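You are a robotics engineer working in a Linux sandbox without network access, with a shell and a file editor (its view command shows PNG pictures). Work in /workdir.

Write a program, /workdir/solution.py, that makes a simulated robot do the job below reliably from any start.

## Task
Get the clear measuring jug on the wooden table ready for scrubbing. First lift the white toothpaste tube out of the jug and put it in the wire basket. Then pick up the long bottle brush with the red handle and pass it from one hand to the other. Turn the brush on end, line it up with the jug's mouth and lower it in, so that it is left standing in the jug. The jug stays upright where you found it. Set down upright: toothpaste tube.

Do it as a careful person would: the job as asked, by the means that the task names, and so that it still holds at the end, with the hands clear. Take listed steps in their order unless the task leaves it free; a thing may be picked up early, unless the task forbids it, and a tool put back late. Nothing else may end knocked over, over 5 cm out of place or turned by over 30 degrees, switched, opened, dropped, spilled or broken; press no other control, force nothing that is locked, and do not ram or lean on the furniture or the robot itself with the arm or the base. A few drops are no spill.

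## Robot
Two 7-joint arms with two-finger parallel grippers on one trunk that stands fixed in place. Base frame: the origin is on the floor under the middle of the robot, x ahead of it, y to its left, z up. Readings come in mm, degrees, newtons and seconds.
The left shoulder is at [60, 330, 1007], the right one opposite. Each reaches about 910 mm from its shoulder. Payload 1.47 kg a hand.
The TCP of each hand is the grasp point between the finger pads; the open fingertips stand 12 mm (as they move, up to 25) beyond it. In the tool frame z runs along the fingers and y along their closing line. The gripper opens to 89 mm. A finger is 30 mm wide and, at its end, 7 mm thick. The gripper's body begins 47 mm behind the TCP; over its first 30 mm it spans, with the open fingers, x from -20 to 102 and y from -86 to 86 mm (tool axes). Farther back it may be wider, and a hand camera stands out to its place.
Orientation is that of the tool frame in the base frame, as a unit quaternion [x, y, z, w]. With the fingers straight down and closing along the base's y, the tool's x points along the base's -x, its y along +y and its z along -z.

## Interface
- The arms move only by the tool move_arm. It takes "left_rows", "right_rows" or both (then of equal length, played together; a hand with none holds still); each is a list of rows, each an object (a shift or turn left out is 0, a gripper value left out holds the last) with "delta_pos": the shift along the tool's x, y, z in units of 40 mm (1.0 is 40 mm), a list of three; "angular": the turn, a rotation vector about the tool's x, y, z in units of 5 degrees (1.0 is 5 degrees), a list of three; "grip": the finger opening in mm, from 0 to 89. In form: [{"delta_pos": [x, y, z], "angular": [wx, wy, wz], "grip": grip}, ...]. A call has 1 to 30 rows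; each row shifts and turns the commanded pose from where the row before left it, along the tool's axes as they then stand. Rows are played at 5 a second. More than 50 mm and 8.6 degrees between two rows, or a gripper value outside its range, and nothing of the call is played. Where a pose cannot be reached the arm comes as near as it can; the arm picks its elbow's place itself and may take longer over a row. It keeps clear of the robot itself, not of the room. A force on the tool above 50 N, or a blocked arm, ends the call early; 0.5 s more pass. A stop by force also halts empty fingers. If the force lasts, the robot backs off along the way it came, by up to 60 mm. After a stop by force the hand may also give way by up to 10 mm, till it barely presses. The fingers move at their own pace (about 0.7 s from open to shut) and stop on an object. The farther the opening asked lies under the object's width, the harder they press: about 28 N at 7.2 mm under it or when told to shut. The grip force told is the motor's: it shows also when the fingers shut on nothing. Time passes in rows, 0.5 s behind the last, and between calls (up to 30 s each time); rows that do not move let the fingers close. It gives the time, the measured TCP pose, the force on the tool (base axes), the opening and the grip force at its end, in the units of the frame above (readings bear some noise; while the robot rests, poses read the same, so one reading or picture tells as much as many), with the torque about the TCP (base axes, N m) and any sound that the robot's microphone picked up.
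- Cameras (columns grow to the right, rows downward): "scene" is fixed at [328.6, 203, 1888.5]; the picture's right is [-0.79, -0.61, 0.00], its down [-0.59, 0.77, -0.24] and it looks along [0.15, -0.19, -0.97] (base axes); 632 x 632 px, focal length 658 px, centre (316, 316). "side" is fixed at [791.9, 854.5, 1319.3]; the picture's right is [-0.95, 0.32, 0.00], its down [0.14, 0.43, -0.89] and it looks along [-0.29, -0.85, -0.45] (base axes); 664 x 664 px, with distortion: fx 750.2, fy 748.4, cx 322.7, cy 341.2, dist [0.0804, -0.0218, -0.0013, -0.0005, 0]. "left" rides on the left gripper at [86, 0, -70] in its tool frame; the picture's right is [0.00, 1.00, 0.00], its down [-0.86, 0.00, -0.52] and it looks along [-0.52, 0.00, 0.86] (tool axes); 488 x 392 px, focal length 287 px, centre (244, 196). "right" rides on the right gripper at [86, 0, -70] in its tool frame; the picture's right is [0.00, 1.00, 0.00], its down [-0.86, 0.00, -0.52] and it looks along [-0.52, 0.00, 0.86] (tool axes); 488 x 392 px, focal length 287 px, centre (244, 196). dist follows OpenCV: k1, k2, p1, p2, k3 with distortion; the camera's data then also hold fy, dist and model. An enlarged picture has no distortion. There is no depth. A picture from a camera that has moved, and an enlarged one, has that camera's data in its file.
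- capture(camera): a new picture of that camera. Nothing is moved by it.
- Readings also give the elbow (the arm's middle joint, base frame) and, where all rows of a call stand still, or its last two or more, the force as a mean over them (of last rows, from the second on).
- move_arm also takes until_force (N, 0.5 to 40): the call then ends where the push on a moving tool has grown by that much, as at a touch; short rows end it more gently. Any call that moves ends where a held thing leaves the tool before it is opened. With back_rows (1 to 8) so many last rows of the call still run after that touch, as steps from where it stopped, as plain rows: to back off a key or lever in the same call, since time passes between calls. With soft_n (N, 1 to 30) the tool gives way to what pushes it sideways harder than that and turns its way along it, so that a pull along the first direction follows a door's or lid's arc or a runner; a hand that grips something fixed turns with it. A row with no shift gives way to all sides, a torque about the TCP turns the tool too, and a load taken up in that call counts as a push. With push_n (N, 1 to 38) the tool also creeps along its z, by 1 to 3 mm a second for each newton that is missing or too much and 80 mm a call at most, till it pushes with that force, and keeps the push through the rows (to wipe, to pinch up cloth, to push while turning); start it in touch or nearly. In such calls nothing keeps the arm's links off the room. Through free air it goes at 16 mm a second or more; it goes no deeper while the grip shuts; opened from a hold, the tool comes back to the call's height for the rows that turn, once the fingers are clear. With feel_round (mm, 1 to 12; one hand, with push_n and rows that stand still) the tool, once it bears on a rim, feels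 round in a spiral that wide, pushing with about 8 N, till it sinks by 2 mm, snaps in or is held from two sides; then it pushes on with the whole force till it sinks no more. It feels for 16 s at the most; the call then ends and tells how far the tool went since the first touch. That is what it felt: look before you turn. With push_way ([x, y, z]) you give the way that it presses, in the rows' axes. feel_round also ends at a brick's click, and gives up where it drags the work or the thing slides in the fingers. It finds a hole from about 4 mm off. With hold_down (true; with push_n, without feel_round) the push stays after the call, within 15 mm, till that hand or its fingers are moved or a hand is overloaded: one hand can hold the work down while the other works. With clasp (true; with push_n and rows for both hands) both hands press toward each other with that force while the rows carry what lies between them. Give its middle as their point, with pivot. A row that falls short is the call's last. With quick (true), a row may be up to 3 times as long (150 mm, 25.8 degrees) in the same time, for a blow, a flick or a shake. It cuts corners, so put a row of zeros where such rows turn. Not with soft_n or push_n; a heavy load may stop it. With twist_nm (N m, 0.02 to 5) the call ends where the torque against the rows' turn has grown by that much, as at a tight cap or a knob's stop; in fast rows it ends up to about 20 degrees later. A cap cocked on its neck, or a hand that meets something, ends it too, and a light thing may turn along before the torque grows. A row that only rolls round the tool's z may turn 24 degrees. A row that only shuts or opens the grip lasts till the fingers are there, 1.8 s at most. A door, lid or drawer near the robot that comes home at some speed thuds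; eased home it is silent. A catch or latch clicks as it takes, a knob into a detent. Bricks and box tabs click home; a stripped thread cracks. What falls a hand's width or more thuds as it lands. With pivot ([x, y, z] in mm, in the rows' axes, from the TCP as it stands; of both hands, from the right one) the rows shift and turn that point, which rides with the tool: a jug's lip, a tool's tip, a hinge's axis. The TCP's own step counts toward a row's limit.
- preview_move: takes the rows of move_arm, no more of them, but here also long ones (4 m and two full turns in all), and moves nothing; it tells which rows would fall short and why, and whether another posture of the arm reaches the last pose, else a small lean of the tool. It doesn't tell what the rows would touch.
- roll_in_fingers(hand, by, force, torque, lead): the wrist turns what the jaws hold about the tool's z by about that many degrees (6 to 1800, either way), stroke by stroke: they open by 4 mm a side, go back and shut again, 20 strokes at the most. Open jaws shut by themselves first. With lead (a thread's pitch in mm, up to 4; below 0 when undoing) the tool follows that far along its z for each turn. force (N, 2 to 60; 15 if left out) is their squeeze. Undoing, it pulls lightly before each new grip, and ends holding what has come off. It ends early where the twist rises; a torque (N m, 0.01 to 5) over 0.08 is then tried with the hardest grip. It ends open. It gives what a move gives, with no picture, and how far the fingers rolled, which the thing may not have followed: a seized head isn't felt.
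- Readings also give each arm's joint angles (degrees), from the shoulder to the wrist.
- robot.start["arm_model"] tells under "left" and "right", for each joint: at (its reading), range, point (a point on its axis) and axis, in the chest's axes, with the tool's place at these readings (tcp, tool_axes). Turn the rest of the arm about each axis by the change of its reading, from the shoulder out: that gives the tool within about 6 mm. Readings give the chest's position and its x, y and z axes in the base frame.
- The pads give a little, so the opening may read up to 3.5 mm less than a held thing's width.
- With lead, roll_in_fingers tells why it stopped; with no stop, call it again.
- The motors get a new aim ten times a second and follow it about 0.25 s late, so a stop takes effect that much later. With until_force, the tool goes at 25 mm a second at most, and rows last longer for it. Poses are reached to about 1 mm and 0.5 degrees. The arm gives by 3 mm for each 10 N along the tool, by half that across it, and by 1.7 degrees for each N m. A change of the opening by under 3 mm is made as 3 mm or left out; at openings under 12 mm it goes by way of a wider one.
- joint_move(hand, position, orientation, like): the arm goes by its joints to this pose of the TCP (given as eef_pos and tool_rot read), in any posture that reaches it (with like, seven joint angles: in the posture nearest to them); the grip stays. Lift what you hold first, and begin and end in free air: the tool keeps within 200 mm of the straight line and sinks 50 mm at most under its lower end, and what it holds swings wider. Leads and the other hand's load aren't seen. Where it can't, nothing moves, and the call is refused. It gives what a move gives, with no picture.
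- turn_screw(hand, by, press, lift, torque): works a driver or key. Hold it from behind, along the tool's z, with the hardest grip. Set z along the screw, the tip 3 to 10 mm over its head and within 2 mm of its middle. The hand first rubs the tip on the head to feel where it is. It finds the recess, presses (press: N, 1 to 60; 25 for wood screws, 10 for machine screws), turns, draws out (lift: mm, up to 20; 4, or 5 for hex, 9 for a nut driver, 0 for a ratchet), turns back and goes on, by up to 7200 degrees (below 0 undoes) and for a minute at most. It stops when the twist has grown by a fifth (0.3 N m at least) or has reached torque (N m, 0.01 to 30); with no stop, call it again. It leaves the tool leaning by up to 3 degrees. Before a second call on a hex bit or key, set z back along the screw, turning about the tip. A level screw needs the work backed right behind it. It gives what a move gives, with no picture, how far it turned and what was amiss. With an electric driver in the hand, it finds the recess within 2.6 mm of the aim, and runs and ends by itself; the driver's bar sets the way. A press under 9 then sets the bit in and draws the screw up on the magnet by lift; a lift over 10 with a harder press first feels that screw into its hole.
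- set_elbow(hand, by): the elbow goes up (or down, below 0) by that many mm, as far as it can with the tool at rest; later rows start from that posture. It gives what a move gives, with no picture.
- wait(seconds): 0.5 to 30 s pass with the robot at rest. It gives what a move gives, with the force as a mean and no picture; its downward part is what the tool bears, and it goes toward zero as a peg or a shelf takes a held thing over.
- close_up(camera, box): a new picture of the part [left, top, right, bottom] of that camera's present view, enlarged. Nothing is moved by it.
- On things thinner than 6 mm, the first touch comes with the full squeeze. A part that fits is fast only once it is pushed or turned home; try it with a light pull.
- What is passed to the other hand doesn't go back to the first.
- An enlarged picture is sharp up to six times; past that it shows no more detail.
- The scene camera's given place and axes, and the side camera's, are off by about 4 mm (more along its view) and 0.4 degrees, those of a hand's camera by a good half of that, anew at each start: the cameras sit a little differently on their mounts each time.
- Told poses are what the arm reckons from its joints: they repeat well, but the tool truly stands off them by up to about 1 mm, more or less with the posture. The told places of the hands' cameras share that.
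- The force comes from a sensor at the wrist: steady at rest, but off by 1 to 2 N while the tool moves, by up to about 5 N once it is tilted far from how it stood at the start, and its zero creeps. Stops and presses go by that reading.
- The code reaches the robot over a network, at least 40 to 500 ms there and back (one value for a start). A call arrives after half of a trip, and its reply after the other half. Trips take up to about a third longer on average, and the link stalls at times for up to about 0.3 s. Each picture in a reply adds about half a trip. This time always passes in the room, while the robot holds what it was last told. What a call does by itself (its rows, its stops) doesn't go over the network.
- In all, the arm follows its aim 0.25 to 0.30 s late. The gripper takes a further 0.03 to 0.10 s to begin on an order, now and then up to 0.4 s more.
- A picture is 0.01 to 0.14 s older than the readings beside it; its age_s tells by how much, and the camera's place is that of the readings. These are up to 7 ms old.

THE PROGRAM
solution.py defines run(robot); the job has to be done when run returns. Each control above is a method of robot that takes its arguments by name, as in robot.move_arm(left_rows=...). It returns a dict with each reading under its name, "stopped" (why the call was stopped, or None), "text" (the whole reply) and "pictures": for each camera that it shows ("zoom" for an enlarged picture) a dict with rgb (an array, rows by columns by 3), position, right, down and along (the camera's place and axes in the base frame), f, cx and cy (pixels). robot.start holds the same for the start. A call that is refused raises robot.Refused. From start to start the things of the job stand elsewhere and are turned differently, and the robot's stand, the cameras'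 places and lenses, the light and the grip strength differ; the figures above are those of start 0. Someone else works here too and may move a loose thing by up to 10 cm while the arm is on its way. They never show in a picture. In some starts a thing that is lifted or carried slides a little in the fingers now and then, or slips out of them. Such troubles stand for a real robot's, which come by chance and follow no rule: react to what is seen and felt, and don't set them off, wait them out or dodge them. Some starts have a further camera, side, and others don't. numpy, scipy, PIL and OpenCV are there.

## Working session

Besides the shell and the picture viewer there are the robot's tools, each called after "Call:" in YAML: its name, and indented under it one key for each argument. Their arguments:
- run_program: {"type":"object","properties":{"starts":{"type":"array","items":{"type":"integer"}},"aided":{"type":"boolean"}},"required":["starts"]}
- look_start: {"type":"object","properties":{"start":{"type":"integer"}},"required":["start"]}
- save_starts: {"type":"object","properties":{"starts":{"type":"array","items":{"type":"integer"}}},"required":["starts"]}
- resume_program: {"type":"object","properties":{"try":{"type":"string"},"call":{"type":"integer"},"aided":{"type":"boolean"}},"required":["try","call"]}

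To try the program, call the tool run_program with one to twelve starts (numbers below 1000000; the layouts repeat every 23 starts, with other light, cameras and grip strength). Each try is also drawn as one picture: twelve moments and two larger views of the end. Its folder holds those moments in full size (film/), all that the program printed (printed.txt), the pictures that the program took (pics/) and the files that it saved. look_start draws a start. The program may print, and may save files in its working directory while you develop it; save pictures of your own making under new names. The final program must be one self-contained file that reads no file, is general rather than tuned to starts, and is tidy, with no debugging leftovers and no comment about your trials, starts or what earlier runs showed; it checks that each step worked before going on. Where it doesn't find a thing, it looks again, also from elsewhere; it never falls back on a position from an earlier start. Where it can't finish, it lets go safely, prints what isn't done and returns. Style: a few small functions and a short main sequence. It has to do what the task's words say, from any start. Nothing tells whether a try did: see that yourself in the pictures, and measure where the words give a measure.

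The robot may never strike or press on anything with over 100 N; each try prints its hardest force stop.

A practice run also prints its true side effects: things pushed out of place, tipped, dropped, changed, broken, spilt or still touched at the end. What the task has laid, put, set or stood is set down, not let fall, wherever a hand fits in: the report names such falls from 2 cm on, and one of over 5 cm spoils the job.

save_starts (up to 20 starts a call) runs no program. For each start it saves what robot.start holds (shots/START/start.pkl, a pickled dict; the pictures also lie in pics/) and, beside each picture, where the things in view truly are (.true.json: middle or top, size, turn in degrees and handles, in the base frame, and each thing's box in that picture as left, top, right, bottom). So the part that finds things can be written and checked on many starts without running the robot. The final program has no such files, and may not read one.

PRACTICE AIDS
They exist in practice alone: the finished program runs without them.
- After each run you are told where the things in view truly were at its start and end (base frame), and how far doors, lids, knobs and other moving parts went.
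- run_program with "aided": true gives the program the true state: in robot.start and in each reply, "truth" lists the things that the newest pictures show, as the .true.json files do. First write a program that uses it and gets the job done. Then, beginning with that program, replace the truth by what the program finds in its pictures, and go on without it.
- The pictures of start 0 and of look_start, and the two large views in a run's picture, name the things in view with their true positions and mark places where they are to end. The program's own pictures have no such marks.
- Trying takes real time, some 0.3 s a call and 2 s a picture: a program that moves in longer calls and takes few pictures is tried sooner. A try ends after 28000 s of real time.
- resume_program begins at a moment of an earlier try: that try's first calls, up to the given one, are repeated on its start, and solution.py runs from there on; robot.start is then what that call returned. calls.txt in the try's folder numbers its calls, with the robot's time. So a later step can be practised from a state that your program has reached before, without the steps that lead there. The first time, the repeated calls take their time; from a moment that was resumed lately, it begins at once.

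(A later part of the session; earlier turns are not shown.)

```bash
cd /workdir && ls && cat build.sh && wc -l dev/*.py
```

```text
build.sh
dev
e_1.py
e_2.py
ed.py
ev.sh
fake.py
kin.py
l2.sh
lg.sh
log.txt
lt.sh
mont.py
o_edge.png
old
pics
runs
rv.py
shots
sm.sh
solution.py
start0
t1.py
t10.py
t11.py
t12.py
t13.py
t14.py
t15.py
t16.py
t17.py
t18.py
t19.py
t2.py
t20.py
t21.py
t22.py
t23.py
t24.py
t25.py
t26.py
t3.py
t4.py
t5.py
t6.py
t7.py
t8.py
t9.py
t_dip.py
t_elb.py
t_high.py
t_high2.py
t_low.py
t_low2.py
t_low3.py
t_reach.py
t_rise.py
tab.py
tv.py
util.py
v
#!/bin/bash
# build.sh [dev|final] [extra dev file]
cd /workdir
cat dev/a_geom.py dev/b_arm.py dev/c_see.py dev/d_job.py > solution.py
[ "$1" != final ] && cat dev/z_dev.py >> solution.py
[ -n "$2" ] && cat "$2" >> solution.py
python3 -c "import solution" 
   82 dev/a_geom.py
   24 dev/arm.py
  173 dev/b_arm.py
   57 dev/base.py
  185 dev/c_see.py
  132 dev/core.py
  508 dev/d_job.py
   42 dev/e1.py
   29 dev/e2.py
  121 dev/e3.py
   28 dev/e4.py
   27 dev/e5.py
   21 dev/e6.py
  122 dev/e7.py
   28 dev/e8.py
   22 dev/tools.py
   12 dev/x1.py
   22 dev/x2.py
   16 dev/x3.py
   24 dev/x4.py
    9 dev/x5.py
   23 dev/x6.py
   10 dev/x7.py
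   77 dev/z_dev.py
 1794 total
```

```bash
cd /workdir && cat dev/a_geom.py dev/b_arm.py
```

```text
"""Stand the toothpaste tube in the basket, then pass the brush over and stand it in the jug.

Lengths are in mm and angles in degrees, in the robot's base frame unless a name or note says otherwise.
"""
from collections import namedtuple
from contextlib import suppress
from itertools import product

import cv2
import numpy as np
from scipy.optimize import least_squares
from scipy.spatial.distance import cdist
from scipy.spatial.transform import Rotation

UP, LEVEL = np.array([0.0, 0.0, 1.0]), np.eye(3)
TABLE = 750.0
FLOOR, RIM = TABLE + 4, TABLE + 150  # of the jug and the basket

Pose = namedtuple("Pose", "p R")


class Trouble(Exception):
    """A step did not work."""


# ---------------------------------------------------------------- geometry

def unit(v):
    return v / np.linalg.norm(v, axis=-1, keepdims=True)


def heading(yaw):
    return np.array([np.cos(np.radians(yaw)), np.sin(np.radians(yaw)), 0.0])


def at(p, z):
    return np.array([p[0], p[1], z], float)


def gap(a, b):
    """Distance seen from above."""
    return np.hypot(*(a - b)[:2])


def frame(z, x):
    """Axes with z as given and x as near to the given x as it can be."""
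    z = unit(z)
    x = unit(x - (x @ z) * z)
    return np.column_stack([x, np.cross(z, x), z])


def aim(yaw, pitch):
    """Tool axes pointing along yaw and pitch degrees below level; the camera is on top up to a pitch of 90."""
    ahead, c, s = heading(yaw), np.cos(np.radians(pitch)), np.sin(np.radians(pitch))
    return frame(c * ahead - s * UP, s * ahead + c * UP)


def turn(A, B):
    """Angle between two sets of axes."""
    return np.degrees(np.arccos(np.clip((np.sum(A * B) - 1) / 2, -1, 1)))


def tilt(pose):
    return np.degrees(np.arccos(np.clip(pose.R[2, 2], -1, 1)))


def along(pose, distance):
    """The point that far along a pose's z axis."""
    return pose.p + distance * pose.R[:, 2]


def backed(pose, distance):
    return Pose(along(pose, -distance), pose.R)


def relative(base, pose):
    return Pose(base.R.T @ (pose.p - base.p), base.R.T @ pose.R)


def absolute(base, pose):
    return Pose(base.p + base.R @ pose.p, base.R @ pose.R)


# ---------------------------------------------------------------- arms

# held: the thing's pose in the tool frame; least: the opening under which it is gone;
# origin: the tool poses above and at the place it was lifted from, if it was lifted.
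Load = namedtuple("Load", "shape held least origin")

PARKED = {"left": Pose(np.array([430.0, 470.0, 1200.0]), aim(-20, 50)),
          "right": Pose(np.array([560.0, -200.0, 1150.0]), aim(15, 45))}


class Arm:
    def __init__(self, robot, side, readings, yielding=None):
        """yielding: the arm on this one's left, which makes way for it when empty."""
        self.robot, self.side, self.readings, self.yielding, self.load = robot, side, readings, yielding, None
        model, chest = robot.start["arm_model"][side], np.array(robot.start["chest position"])
        self.home, self.limits = np.array(model["at"]), np.array(model["range"])
        self.points, self.axes = np.array(model["point"]) + chest, unit(np.array(model["axis"]))
        self.tool = Pose(np.array(model["tcp"]) + chest, frame(*np.array(model["tool_axes"])[[2, 0]]))
        self.shoulder = self.points[0]

    def read(self, name):
        return np.array(self.readings[f"{self.side}_{name}"], float)

    def pose(self):
        return Pose(self.read("eef_pos"), Rotation.from_quat(self.read("tool_rot")).as_matrix())

    def bearing(self, p):
        return np.degrees(np.arctan2(p[1] - self.shoulder[1], p[0] - self.shoulder[0]))

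    def forward(self, q):
        """Tool pose at joint angles q, and how far the right elbow then stands out toward the wall."""
        R, t, joints = np.eye(3), np.zeros(3), []
        steps = Rotation.from_rotvec(self.axes * np.radians(q - self.home)[:, None]).as_matrix()
        for point, axis, step in zip(self.points, self.axes, steps):
            joints.append((R @ point + t, R @ axis))
            R, t = R @ step, R @ (point - step @ point) + t
        elbow, hinge = joints[3]
        out = (self.shoulder - elbow)[1] + 90 * abs(hinge[1]) + 50 if self.side == "right" else 0.0
        return Pose(R @ self.tool.p + t, R @ self.tool.R), out

    def posture(self, p, R):
        """Joint angles for a pose, with the elbow up and tucked in and no joint flipped; None if it is out of reach."""
        near = self.read("joint angles")
        low, high = self.limits[:, 0] + 8, self.limits[:, 1] - 8
        low[2:], high[[4, 6]] = (-75 if self.side == "right" else -115, 35, -115, -75, -150), (115, 150)

        def misfit(q):
            tool, out = self.forward(q)
            spin = Rotation.from_matrix(tool.R @ R.T).as_rotvec()
            return np.r_[tool.p - p, 250 * spin, 0.1 * max(0, out - 140), 0.03 * q[2], 0.03 * q[4], 0.01 * (q - near)]

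        swing = -np.sign(self.shoulder[1]) * self.bearing(p - 200 * R[:, 2])
        seeds = [near] + [[swing, 0, 0, 100, 0, 50, roll] for roll in (-120, 0, 120)]
        best = min((least_squares(misfit, np.clip(seed, low, high), bounds=(low, high), max_nfev=40, ftol=1e-4)
                    for seed in seeds), key=lambda result: result.cost)
        return best.x if np.linalg.norm(best.fun[:6]) < 2 and self.forward(best.x)[1] < 165 else None

    def call(self, control, **args):
        self.readings.update(getattr(self.robot, control)(**args))
        if self.load and not self.holds():
            raise Trouble(f"the {self.load.shape.name} slipped out of the {self.side} hand")
        if "blocked" in (self.readings["stopped"] or ""):
            raise Trouble(self.readings["stopped"])
        return self.readings["stopped"]

    def swing(self, p, R):
        """Move through free air to a pose, into a good posture for it."""
        if np.linalg.norm(self.pose().p - p) < 5 and turn(self.pose().R, R) < 2:
            return
        q = self.posture(p, R)
        if q is None:
            raise Trouble(f"the {self.side} hand cannot reach {np.round(p)}")
        other = self.yielding
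        if other and not other.load and other.pose().p[1] < max(p[1], p[1] - 200 * R[1, 2]) + 190:
            other.park()
        self.by_joints(p, R, q)

    def by_joints(self, p, R, q, splits=3):
        """Move to a pose in the posture q. A way that is refused, or on which a load would sag, is gone in halves."""
        middle = (self.read("joint angles") + q) / 2
        way, heights = self.forward(middle)[0], sorted((p[2], self.pose().p[2]))
        if not (splits and self.load and way.p[2] < heights[0] - 12):
            with suppress(self.robot.Refused):
                if self.call("joint_move", hand=self.side, position=p.tolist(), like=q.tolist(),
                             orientation=Rotation.from_matrix(R).as_quat().tolist()):
                    raise Trouble(self.readings["stopped"])
                return
        if not splits:
            return self.go(p, R)
        self.by_joints(at(way.p, np.clip(way.p[2], *heights)), way.R, middle, splits - 1)
        self.by_joints(p, R, q, splits - 1)

    def park(self):
        self.swing(*PARKED[self.side])

    def line(self, p, R=None, step=25.0, **guards):
        """Move in a line, step mm to a row; tells why it was stopped, if it was."""
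        start = self.pose()
        spin = np.zeros(3) if R is None else Rotation.from_matrix(start.R.T @ R).as_rotvec()
        n = int(max(np.linalg.norm(p - start.p) / step, np.degrees(np.linalg.norm(spin)) / 6)) + 1
        shift = start.R.T @ (p - start.p) / n
        rows = [{"delta_pos": (Rotation.from_rotvec(-spin * i / n).apply(shift) / 40).tolist(),
                 "angular": (np.degrees(spin) / n / 5).tolist()} for i in range(n)]
        for i in range(0, n, 30):
            stopped = self.call("move_arm", **{f"{self.side}_rows": rows[i:i + 30]}, **guards)
            if stopped:
                return stopped

    def go(self, p, R=None, step=25.0, slack=12, **guards):
        """A line that has to arrive."""
        stopped = self.line(p, R, step, **guards)
        if np.linalg.norm(self.pose().p - p) > (6 if stopped else slack):
            raise Trouble(stopped or f"the {self.side} hand fell short of {np.round(p)}")

    def rise(self, p, R):
        """Go up to a pose. Rows let the elbow swing out where a bent-back wrist comes straight, so there the
        joints lead, if their way is nearly a line."""
        now, q = self.read("joint angles"), self.posture(p, R)
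        if q is not None and now[5] < -10 < q[5] and gap(self.forward((now + q) / 2)[0].p, p) < 22:
            self.go(self.pose().p + 25 * UP)
            self.by_joints(p, R, q)
        else:
            self.go(p, R, step=20, slack=25)

    def grip(self, width):
        if abs(self.read("opening") - width) > 3:
            self.call("move_arm", **{f"{self.side}_rows": [{"grip": float(width)}]})

    def take(self, shape, pose, width, origin=None):
        """Close toward width on a thing, which the flat pads draw into the plane between them."""
        least, opened = width + 2, self.read("opening")
        self.grip(width)
        if not least < self.read("opening") < opened - 6:
            raise Trouble(f"the {self.side} hand did not get hold of the {shape.name}")
        held, flat = relative(self.pose(), pose), np.array([1, 0, 1])
        self.load = Load(shape, Pose(held.p * flat, frame(held.R[:, 2] * flat, held.R[:, 0])), least, origin)

    def holds(self):
        return self.load is not None and self.read("opening") > self.load.least

    def carried(self):
        return absolute(self.pose(), self.load.held)

    def holding(self, axis, ahead, station, place):
        """Tool pose that points toward ahead and has the load along axis, with its point at station in place."""
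        held = self.load.held
        R = frame(axis, ahead) @ frame(held.R[:, 2], UP).T
        return Pose(place - R @ along(held, station), R)

    def weight(self):
        self.call("wait", seconds=0.5)
        return -self.read("ft_force")[2]

    def set_down(self, lowest):
        """Lower the load till something bears it; tells whether that happened above the height lowest."""
        hanging = self.weight()
        for _ in range(4):
            touched = self.line(at(self.pose().p, lowest), step=4, until_force=2)
            if not touched or self.weight() < hanging - 0.5:
                break
        return bool(touched)

    def withdraw(self, height=RIM + 100, backward=False):
        """Open the fingers and take them away: straight up from among the things on the table, or, higher up,
        backward from the handle of a standing brush."""
        self.load, tool, opening = None, self.pose(), self.read("opening")
        self.grip(np.clip(72, opening, opening + 45))
        if tool.p[2] < RIM + 80:
            self.line(at(tool.p, height), step=15)
        elif backward:
            self.line(along(tool, -70), step=15)
```

```bash
cd /workdir && cat dev/d_job.py
```

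```text
# ---------------------------------------------------------------- looking for things

CRIMP, BRUSH_TIP, STEM, HANDLE = 150, -275, -85, 10  # heights along the tube and the brush
CRAMPED = 520  # with the hand nearer to the shoulder than this, the elbow swings out
FAR = 760  # a thing lying farther from the shoulder than this can be taken in few ways or none

# How things rest as a rule, and how the tube and the brush may rest after a fall:
# height of the origin, axes, and the leeway in height and about x, y and z.
USUAL = {TUBE.name: (FLOOR, LEVEL, (0, 0, 0, 90)), JUG.name: (TABLE, LEVEL, (0, 0, 0, 0)),
         BASKET.name: (TABLE, LEVEL, (0, 0, 0, 90)), BRUSH.name: (TABLE + 12, aim(180, 4.5), (0, 0, 0, 180))}
LYING = {TUBE.name: (TABLE + 22, aim(0, 6.5), (0, 0, 0, 180))}
LEANING = {TUBE.name: (FLOOR + 8, LEVEL, (10, 60, 98, 90)), BRUSH.name: (FLOOR + 268, LEVEL, (15, 25, 25, 0))}


def stations(*rows):
    return [Pose(np.array(p, float), aim(yaw, pitch)) for p, yaw, pitch in rows]


VIEWS = {"left": stations(((480, 260, 1200), -5, 48), ((520, 130, 1170), -15, 55), ((620, 420, 1120), -55, 35),
                          ((450, 480, 1170), 0, 50), ((420, 220, 1080), -20, 30)),
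         "right": stations(((520, -250, 1250), 5, 62), ((560, 20, 1170), 35, 50), ((480, -20, 1100), 10, 35),
                           ((430, -130, 1100), -30, 40), ((620, -170, 1200), 30, 50))}


def search(resting, near, reach):
    height, R, leeway = resting
    return Search(Pose(at(near, height), R), (*reach, *leeway), LEVEL)


def shifted(pose, twist=60):
    """Where someone may have pushed a thing."""
    return Search(pose, (130, 130, 0, 0, 0, twist), LEVEL)


class Cell:
    """The robot, and where things were last seen."""

    def __init__(self, robot):
        readings = dict(robot.start)
        self.robot, self.seen, self.passed = robot, {}, False
        self.glimpsed = self.doubted = None  # the newest pose found, however faint; one that a check did not bear out
        self.left = Arm(robot, "left", readings)
        self.right = Arm(robot, "right", readings, self.left)

    def spot(self, shape, cameras, *searches):
        """The pose of a thing, or None where it is not clearly seen."""
        self.glimpsed, score = spot(self.robot, shape, cameras, searches)
        if score >= shape.needed:
            self.seen[shape.name] = self.glimpsed
            return self.glimpsed

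    def look(self, shape, arm, *searches):
        """Look with a hand's camera, and if that fails with the fixed one."""
        return self.spot(shape, [arm.side], *searches) or self.spot(shape, ["scene"], *searches)

    def find(self, shape, arm):
        """Look from one viewpoint after the other: where the thing was, if it was seen, and on the whole table."""
        areas = [(self.seen[shape.name].p, (130, 130))] if shape.name in self.seen else []
        searches = [search(USUAL[shape.name], *area) for area in areas + [((650, 50), (330, 600))]]
        for view in VIEWS[arm.side]:
            arm.swing(*view)
            pose = self.look(shape, arm, *searches)
            if pose:
                return pose
        raise Trouble(f"the {shape.name} was not found")

    def watch(self, place):
        """Turn the left camera on a place and on what hangs over it."""
        self.left.grip(89)
        self.left.swing(at(place + 290 * heading(110), RIM + 240), aim(-70, -5))

    def study(self, shape, place):
        """How the tube or the brush stands or leans near a place, as both hand cameras see it."""
        place = np.clip(at(place, TABLE), (470, min(self.seen[BASKET.name].p[1], -380), TABLE), (820, 330, TABLE))
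        if shape is BRUSH:
            (distance, pitch), ways = (190, 15), [LEANING]
        else:
            near = gap(place, self.right.shoulder) < CRAMPED + 60
            (distance, pitch), ways = (-50, 70) if near else (100, 45), [USUAL, LYING, LEANING]
        yaw = self.right.bearing(place)
        self.right.swing(at(place - distance * heading(yaw), RIM + 200), aim(yaw, pitch))
        self.right.grip(72)
        self.watch(place)
        return self.spot(shape._replace(needed=shape.needed + 0.1), ["left", "right"],
                         *[search(way[shape.name], place, (170, 170)) for way in ways])

    def measure(self, arm):
        """See with the other hand's camera how the load sits in the fingers of arm."""
        tool, load = arm.pose(), arm.load
        visible = gripped(load.shape, -load.held.p @ load.held.R[:, 2])
        pose = self.spot(visible, ["left" if arm is self.right else "right"],
                         Search(arm.carried(), (35, 0, 45, 0, 25, 0), tool.R))
        if pose:
            arm.load = load._replace(held=relative(tool, pose))
        return pose

    def outside(self, places):
        """How far each place lies outside the jug's wall and outside the basket's, seen from above."""
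        jug, basket = self.seen[JUG.name], self.seen[BASKET.name]
        return np.array([np.hypot(*(places - jug.p).T[:2]) - 58,
                         np.max(np.abs((places - basket.p) @ basket.R)[:, :2] - (146, 106), 1)])

    def clearance(self, places):
        """Distance of each place from the walls of the jug and the basket, and from the room's wall behind that."""
        beside, above = np.abs(self.outside(places)).min(0), np.maximum(places[:, 2] - RIM, 0)
        return np.minimum(np.hypot(beside, above), places[:, 1] - min(self.seen[BASKET.name].p[1] - 160, -480))


# ---------------------------------------------------------------- picking up

# A way to hold a thing: the height on it, the fingers' slant toward its foot (over 90 with the camera on that
# side), their opening, and a cost.
Hold = namedtuple("Hold", "station slant opening cost")
Option = namedtuple("Option", "cost start pose opening")  # the hand comes in a line from start to pose


def hand(pose, opening):
    """The hand as balls, their centres and radii: the two fingertips first, the wrist last."""
    y = opening / 2
    side = [(0, y + 4, 18, 4), (11, y + 4, 18, 4), (-11, y + 4, 18, 4), (11, y + 4, -5, 4), (-11, y + 4, -5, 4),
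            (0, y + 12, -22, 15), (0, y + 29, -50, 18), (0, 32, -60, 23), (0, 22, -95, 35)]
    balls = np.array([np.multiply(ball, (1, sign, 1, 1)) for ball in side for sign in (1, -1)] + [
        (0, 0, -150, 48), (0, 0, -210, 56), (88, 0, -78, 21), (70, 0, -97, 15), (50, 0, -110, 15), (-48, 0, -100, 22)])
    wrist = pose.p + frame(pose.R[:, 2], -UP - 0.01) @ (76, 0, -247)
    return np.vstack([pose.p + balls[:, :3] @ pose.R.T, wrist]), np.r_[balls[:, 3], 68]


def room_for(cell, pose, way, opening):
    """How clear of all walls the hand stays as it comes to a pose from that way; no wall may get between its tips."""
    centres, radii = hand(pose, opening)
    astride = centres[0, 2] < RIM and np.any(np.prod(cell.outside(centres[:2]), 1) < 0)
    if astride or np.min(centres[:, 2] - radii) < TABLE:
        return -np.inf
    return min(np.min(cell.clearance(centres + back * unit(way)) - radii) for back in (0, 40, 80, 120))


def choose(cell, arm, options):
    """The reachable option that is best by its cost, the turn to it and the room for the hand."""
    rated = []
    for option in options:
        room = room_for(cell, option.pose, option.start.p - option.pose.p, option.opening)
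        if room > -3:
            rated.append((option.cost + 0.08 * turn(arm.pose().R, option.pose.R) + 50 * np.exp(-room / 15), option))
    for _, option in sorted(rated, key=lambda pair: pair[0])[:120]:
        if arm.posture(*option.start) is not None and arm.posture(*option.pose) is not None:
            return option
    raise Trouble(f"the {arm.side} hand finds no room to take or put the thing as it is")


def putting(arm, cost, pose):
    """The option to lower the load from above the jug's height; the elbow has most room with the hand well out."""
    above = Pose(at(pose.p, max(pose.p[2] + 188, RIM + 100)), pose.R)
    return Option(cost + 0.3 * max(0, CRAMPED - gap(pose.p, arm.shoulder)), above, pose, 72)


def stand_off(grip):
    """How far back from a grip the hand is clear of everything on the table."""
    return np.clip((RIM + 70 - grip.p[2]) / -grip.R[2, 2], 115, 270)


def grips(thing, holds, flatness):
    """Options all round a thing, with the fingertips clear of the table; if it is flat, best by its edges."""
    for hold, roll in product(holds, range(0, 360, 15)):
        p, R = along(thing, hold.station), thing.R @ aim(roll, hold.slant)
        flat, (c, s, _) = flatness(hold.station), np.abs(heading(roll))
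        opening = hold.opening - flat * (1 - c)
        extent = np.abs(R[2]) * (15, opening / 2 + 5, 24)
        if R[2, 2] < -0.1 and p[2] > TABLE + 8 + extent[1]:
            grip = backed(Pose(p, R), max(0, FLOOR + 1 + extent.sum() - p[2]) / -R[2, 2])
            cost = hold.cost + 30 * np.hypot(*R[:2, 2]) + flat * s * (1 + 2 * c)
            yield Option(cost, backed(grip, stand_off(grip)), grip, opening)


def close_in(cell, arm, shape, holds, flatness):
    """Bring the open fingers round a thing, checking on the way that it is still there; gives its pose and the
    grip's cost. Glare can hide a thing from one side, so a check is overruled by a new search that finds it there."""
    thing = cell.seen[shape.name]
    confirmed = cell.doubted is not None and gap(cell.doubted.p, thing.p) < 15
    cost, _, grip, opening = choose(cell, arm, grips(thing, holds, flatness))
    own, cell.doubted = relative(thing, grip), None
    for move, back, twist in ((arm.swing, stand_off(grip), 60), (arm.go, 50, 0)):
        move(*backed(grip, back))
        arm.grip(opening)
        seen, score = spot(cell.robot, shape, [arm.side], [shifted(thing, twist)])
        if score > 0.4 and gap(absolute(seen, own).p, grip.p) < 15 and turn(seen.R, thing.R) < 12:
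            thing, grip = seen, absolute(seen, own)
        elif not confirmed:
            arm.go(*backed(grip, stand_off(grip)))
            cell.doubted = thing
            raise Trouble(f"the {shape.name} was not seen where it had been")
    arm.go(*grip, step=5, until_force=5)
    return thing, cost


def lift(arm, shape, thing, width, height):
    """Take hold and rise straight up to a height, turning about the vertical where the reach demands it."""
    tool = arm.pose()
    poses = (Pose(at(tool.p, height), frame(UP, heading(yaw)) @ tool.R) for yaw in (0, 15, -15, 30, -30, 45, -45))
    above = next((pose for pose in poses if arm.posture(*pose) is not None), backed(tool, stand_off(tool)))
    arm.take(shape, thing, width, (above, tool))
    arm.rise(*above)


def spine(shape, pose):
    """Points from end to end of the tube or the brush."""
    return along(pose, shape.middle + shape.radius * np.linspace(-0.85, 0.85, 9)[:, None])


def room_on_table(cell, shape, thing):
    """Free space round a thing put down there, and round the hand that is to pick it up again."""
    places = spine(shape, thing)
    room = min(cell.outside(places).min(), places[:, 0].min() - cell.seen[JUG.name].p[0] + 300)
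    if shape is TUBE:
        room = min(room, cdist(places[:, :2], spine(BRUSH, cell.seen[BRUSH.name])[:, :2]).min() - 15)
    if tilt(thing) > 45 and room > 30:
        p, back = along(thing, 70 if shape is TUBE else STEM) + 10 * UP, UP + 0.5 * thing.R[:, 2]
        room = min(room, 25 + room_for(cell, Pose(p, frame(-back, thing.R[:, 2])), back, 58))
    return room


def table_places(cell, arm):
    """Options for putting the load on the open table: the tube upright or with its cap away, the brush across."""
    shape = arm.load.shape
    sides, taker = (range(120, 241, 20), cell.right) if shape is TUBE else ((-110, -90, -70, -50), arm)
    for place in product(range(480, 661, 30), range(20 if arm is cell.left else -340, 261, 30)):
        yaw, far = arm.bearing(place), gap(at(place, 0), taker.shoulder)
        ways = [(0, UP, heading(yaw), 0, at(place, TABLE))] if shape is TUBE else []
        ways += [(150 + 20 * lean, heading(yaw + side), lean * heading(yaw) - UP, shape.middle, at(place, TABLE + 30))
                 for side, lean in product(sides, (0, 0.4, 0.8))]
        for cost, *way in ways:
            pose = arm.holding(*way)
            room = room_on_table(cell, shape, absolute(pose, arm.load.held))
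            if room > 30 and far < FAR - 20:
                yield putting(arm, cost + 200 * np.exp(-room / 40) + 0.2 * max(0, far - 600), pose)


def let_go(cell, arm):
    """Set down whatever the arm holds, where it came from or on the open table, and take the arm out of the way."""
    with suppress(Trouble):
        if arm.holds():
            lowest = spine(arm.load.shape, arm.carried())[:, 2].min()
            arm.line(arm.pose().p + max(0, RIM + 30 - lowest) * UP)
            above, rest = arm.load.origin or choose(cell, arm, table_places(cell, arm))[1:3]
            arm.swing(*above)
            arm.go(rest.p + 50 * UP, rest.R)
    with suppress(Trouble):
        if arm.holds():
            arm.set_down(TABLE + 12)
    if arm.load:
        cell.seen[arm.load.shape.name] = arm.carried()
    with suppress(Trouble):
        arm.withdraw(backward=cell.passed)
        arm.park()


# ---------------------------------------------------------------- the tube

# A fallen tube is best held so that it can be stood on the table, else in any way that gets it to an open place.
UPRIGHT_TUBE = [Hold(CRIMP, 35, 72, 0)]
FALLEN_TUBE = [Hold(station, slant, 72 if station > 80 else 58, cost) for heights, slants, cost in (
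    ((150,), (35, 55, 80), 0), ((130,), (45, 65, 110, 135), 5),
    ((45,), (28,), 10), ((70,), (22,), 10), ((90,), (14,), 20), ((70, 95), (140,), 25),
    ((25, 45, 70, 95), (-20, -5, 12, 160, 175, 195), 100)) for station, slant in product(heights, slants)]


def find_tube(cell):
    """Study the place where the tube was last, then other parts of the table, and what is half seen from there."""
    last = cell.seen.get(TUBE.name, cell.seen[JUG.name])
    parts = RANDOM.uniform(-50, 50, (5, 2)) + [(560, -30), (700, 100), (680, -150), (580, -330), (600, 260)]
    for place in (last.p, cell.seen[BASKET.name].p, *parts):
        with suppress(Trouble):
            tube = cell.study(TUBE, place) or cell.study(TUBE, along(cell.glimpsed, TUBE.middle))
            if tube:
                return tube
    raise Trouble("the toothpaste tube was not found")


def lift_tube(cell, arm, holds):
    tube, _ = close_in(cell, arm, TUBE, holds, lambda station: -1.5 * np.subtract(*tube_section(station)))
    edgewise = holds is UPRIGHT_TUBE and abs(arm.pose().R[:, 1] @ tube.R[:, 1]) > 0.9
    lift(arm, TUBE, tube, 49 if edgewise else 0, RIM + 42 + np.linalg.norm(arm.pose().p - tube.p))


def astray(cell, tube):
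    """Whether the tube has left the jug for a place that only the left hand reaches well."""
    middle = along(tube, TUBE.middle)
    far = gap(middle, cell.right.shoulder) > max(FAR, gap(middle, cell.left.shoulder))
    return far and gap(middle, cell.seen[JUG.name].p) > 60


def put_in_the_open(cell, arm):
    lift_tube(cell, arm, FALLEN_TUBE)
    arm.load = arm.load._replace(origin=None)
    let_go(cell, arm)


def fetch_tube(cell):
    """Lift the standing tube by its crimp; one that has fallen is first stood up on the open table."""
    arm = cell.right
    for _ in range(4):
        tube = find_tube(cell)
        if astray(cell, tube):
            arm.park()
            put_in_the_open(cell, cell.left)
        elif tilt(tube) > 8:
            put_in_the_open(cell, arm)
        else:
            break
    else:
        raise Trouble("the fallen tube could not be stood up")
    cell.seen[TUBE.name] = Pose(at(tube.p, FLOOR), frame(UP, tube.R[:, 0]))
    lift_tube(cell, arm, UPRIGHT_TUBE)
    if cell.measure(arm) and np.linalg.norm(arm.load.held.p) > CRIMP + 25:
        raise Trouble("the tube has slid down in the fingers")


def basket_places(arm, basket):
    """Options for standing the tube near the basket's middle."""
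    for x, y, swerve in product(range(-60, 61, 15), range(-45, 46, 15), range(-30, 31, 15)):
        place = at(basket.p + basket.R @ (x, y, 0), FLOOR)
        pose = arm.holding(UP, heading(arm.bearing(place) + swerve), 0, place)
        yield putting(arm, 0.3 * gap(place, basket.p) + abs(swerve), pose)


def set_tube_in_basket(cell):
    arm = cell.right
    for _ in range(4):
        aimed = cell.seen[BASKET.name]
        arm.swing(*choose(cell, arm, basket_places(arm, aimed)).start)
        cell.watch(aimed.p)
        basket = cell.spot(BASKET, ["left", "right"], Search(aimed, (6, 6, 0, 0, 0, 2), LEVEL), shifted(aimed))
        cell.measure(arm)
        if basket and gap(basket.p, aimed.p) < 20 and tilt(arm.carried()) < 5:
            break
    else:
        raise Trouble("the tube could not be lined up over the basket")
    bottom = arm.pose().p[2] - along(arm.carried(), 0)[2] + FLOOR
    if not arm.set_down(bottom - 25) or arm.pose().p[2] > bottom + 20:
        raise Trouble("the tube did not come to rest on the basket's floor")
    cell.seen[TUBE.name] = arm.carried()
    arm.withdraw()


def move_tube(cell):
    cell.find(JUG, cell.left)
    cell.find(BRUSH, cell.left)
    cell.left.park()
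    cell.find(BASKET, cell.right)
    fetch_tube(cell)
    set_tube_in_basket(cell)
    tube = find_tube(cell)
    if tilt(tube) > 10 or np.any(np.abs(relative(cell.seen[BASKET.name], tube).p[:2]) > (130, 90)):
        raise Trouble("the tube is not standing upright in the basket")


# ---------------------------------------------------------------- the brush

BRUSH_HOLDS = {"left": [Hold(STEM, slant, 34, 0) for slant in (0, -17, 180, 197)],
               "right": [Hold(HANDLE, 15, 45, 0), Hold(HANDLE, 30, 45, 0), Hold(STEM, 25, 22, 15)]}
MAKESHIFT = [Hold(station, slant, 45 if station == HANDLE else 30, 200)
             for station, slant in product((STEM, HANDLE), (-45, -25, 0, 45, 135, 160, 180, 205, 225))]
LOW, HIGH = TABLE + 105, RIM + 90  # heights for carrying the brush: just over the table, and over everything on it
TURNING = np.array([680.0, 0.0, 1222.0])


def lift_brush(cell, arm, rise):
    """Lift the brush; one that lies so that only a makeshift grip fits is to be laid in an open place first."""
    brush, cost = close_in(cell, arm, BRUSH, BRUSH_HOLDS[arm.side] + MAKESHIFT, lambda station: 0)
    lift(arm, BRUSH, brush, 0, arm.pose().p[2] + rise)
    arm.load = arm.load._replace(origin=None)
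    if cost >= MAKESHIFT[0].cost:
        raise Trouble("the brush has to be laid down and taken anew")


def raised(pose):
    return Pose(at(pose.p, HIGH), pose.R)


def receiving(brush):
    """Pose of the right hand round the handle of a level brush."""
    axis = brush.R[:, 2]
    return Pose(along(brush, HANDLE), frame(np.cross(UP, axis) - 0.3 * axis - 0.48 * UP, axis))


def meeting(cell):
    """Where the left hand offers the brush: low over the table, well in from its edge and in the right hand's reach."""
    left, right, jug = cell.left, cell.right, cell.seen[JUG.name].p
    for x, y, yaw in product((-165, -195, -135), (170, 205, 240, 280), (-70, -55, -85)):
        offer = left.holding(heading(yaw), 0.7 * heading(yaw - 90) - UP, STEM, at(jug + (x, y, 0), LOW))
        grip = receiving(absolute(offer, left.load.held))
        poses = (left, backed(offer, 15)), (right, backed(grip, -40)), (right, raised(grip))  # with reach to spare
        if room_for(cell, grip, -grip.R[:, 2], 55) > 30 and all(arm.posture(*pose) is not None for arm, pose in poses):
            return offer
    raise Trouble("the hands find no place to meet")


def free_way(cell, arm, route):
    """Whether the brush stays clear of the table, of all walls and of the things at the back along a route."""
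    stops = [arm.read("joint angles")] + [arm.posture(*pose) for pose in route]
    if any(q is None for q in stops):
        return False
    tools = [arm.forward(q)[0] for q in np.vstack(np.linspace(stops[:-1], stops[1:], 25))]
    places = np.vstack([spine(BRUSH, absolute(tool, arm.load.held)) for tool in tools])
    beyond = places[:, 0].max() - cell.seen[JUG.name].p[0]
    return cell.clearance(places).min() > 42 and places[:, 2].min() > TABLE + 50 and beyond < 170


def carry_brush(cell, arm, goal):
    """Take the brush to a pose: low, directly or turning it well away from the jug, and only otherwise over the jug."""
    tool, aside = arm.pose(), at(cell.seen[JUG.name].p + (-140, 290, 0), LOW)
    turned = arm.holding(absolute(goal, arm.load.held).R[:, 2], -UP, STEM, aside)
    low = [goal], [turned, goal], [Pose(aside, tool.R), turned, goal]
    for pose in next((route for route in low if free_way(cell, arm, route)), [raised(tool), raised(turned), goal]):
        arm.swing(*pose)


def pass_brush(cell):
    left, right = cell.left, cell.right
    carry_brush(cell, left, meeting(cell))
    right.grip(55)
    right.swing(*backed(receiving(left.carried()), 110))
    brush = cell.measure(left)
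    if not brush:
        raise Trouble("the brush was not seen in the left hand")
    grip = receiving(brush)
    right.go(*backed(grip, 50))
    right.go(*backed(grip, 2), step=12)
    right.take(BRUSH, brush, 0)
    cell.passed = True
    left.withdraw(LOW + 75)


def fetch_brush(cell):
    """Get the brush into the right hand: by way of the left, or directly once it has been passed."""
    left, right = cell.left, cell.right
    right.park()
    jug = cell.find(JUG, left)
    if cell.passed:
        standing = cell.study(BRUSH, jug.p)
        left.park()
        if not standing:
            cell.find(BRUSH, right)
        lift_brush(cell, right, 210)
    else:
        cell.find(BRUSH, left)
        lift_brush(cell, left, 75)
        pass_brush(cell)
        left.park()
        right.go(*raised(right.pose()))


def turn_on_end(arm):
    """Raise the level brush high above the table and roll it bristles down."""
    yaw = arm.bearing(TURNING)
    if tilt(arm.carried()) > 40:
        arm.swing(TURNING, frame(heading(yaw), heading(yaw - 90)))
        arm.swing(TURNING, frame(heading(yaw), UP))


def in_jug(cell, brush, within):
    return brush and max(gap(along(brush, s), cell.seen[JUG.name].p) for s in (-150, BRUSH_TIP)) < within


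def lower_brush(cell):
    """Line the brush up with the jug's mouth and lower it to the floor; tells whether it got there."""
    arm, jug = cell.right, cell.seen[JUG.name]
    arm.go(*arm.holding(UP, heading(arm.bearing(jug.p)), BRUSH_TIP, at(jug.p, RIM + 30)), step=20)
    cell.watch(jug.p)
    if not (cell.look(JUG, cell.left, shifted(jug)) and in_jug(cell, cell.measure(arm), 8)):
        return False
    bottom = arm.pose().p[2] - along(arm.carried(), BRUSH_TIP)[2] + FLOOR
    return arm.set_down(bottom - 20) and arm.pose().p[2] < bottom + 40


def move_brush(cell):
    fetch_brush(cell)
    turn_on_end(cell.right)
    if not any(lower_brush(cell) for _ in range(6)):
        raise Trouble("the brush could not be lowered into the jug")
    cell.right.withdraw(backward=True)
    if not any(in_jug(cell, cell.study(BRUSH, cell.seen[JUG.name].p), 55) for _ in range(2)):
        raise Trouble("the brush was not seen standing in the jug")


# ---------------------------------------------------------------- the job

def attempt(cell, step, tries=20):
    for _ in range(tries):
        try:
            step(cell)
            return True
        except (Trouble, cell.robot.Refused) as trouble:
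            print(f"{step.__name__}: {trouble}")
            for arm in sorted((cell.right, cell.left), key=Arm.holds):
                let_go(cell, arm)
    return False


def run(robot):
    cell = Cell(robot)
    if not attempt(cell, move_tube):
        print("Not done: the tube is not standing in the basket, and the brush is not in the jug.")
    elif not attempt(cell, move_brush):
        print("Not done: the brush is not standing in the jug.")
    else:
        print("Done.")
```

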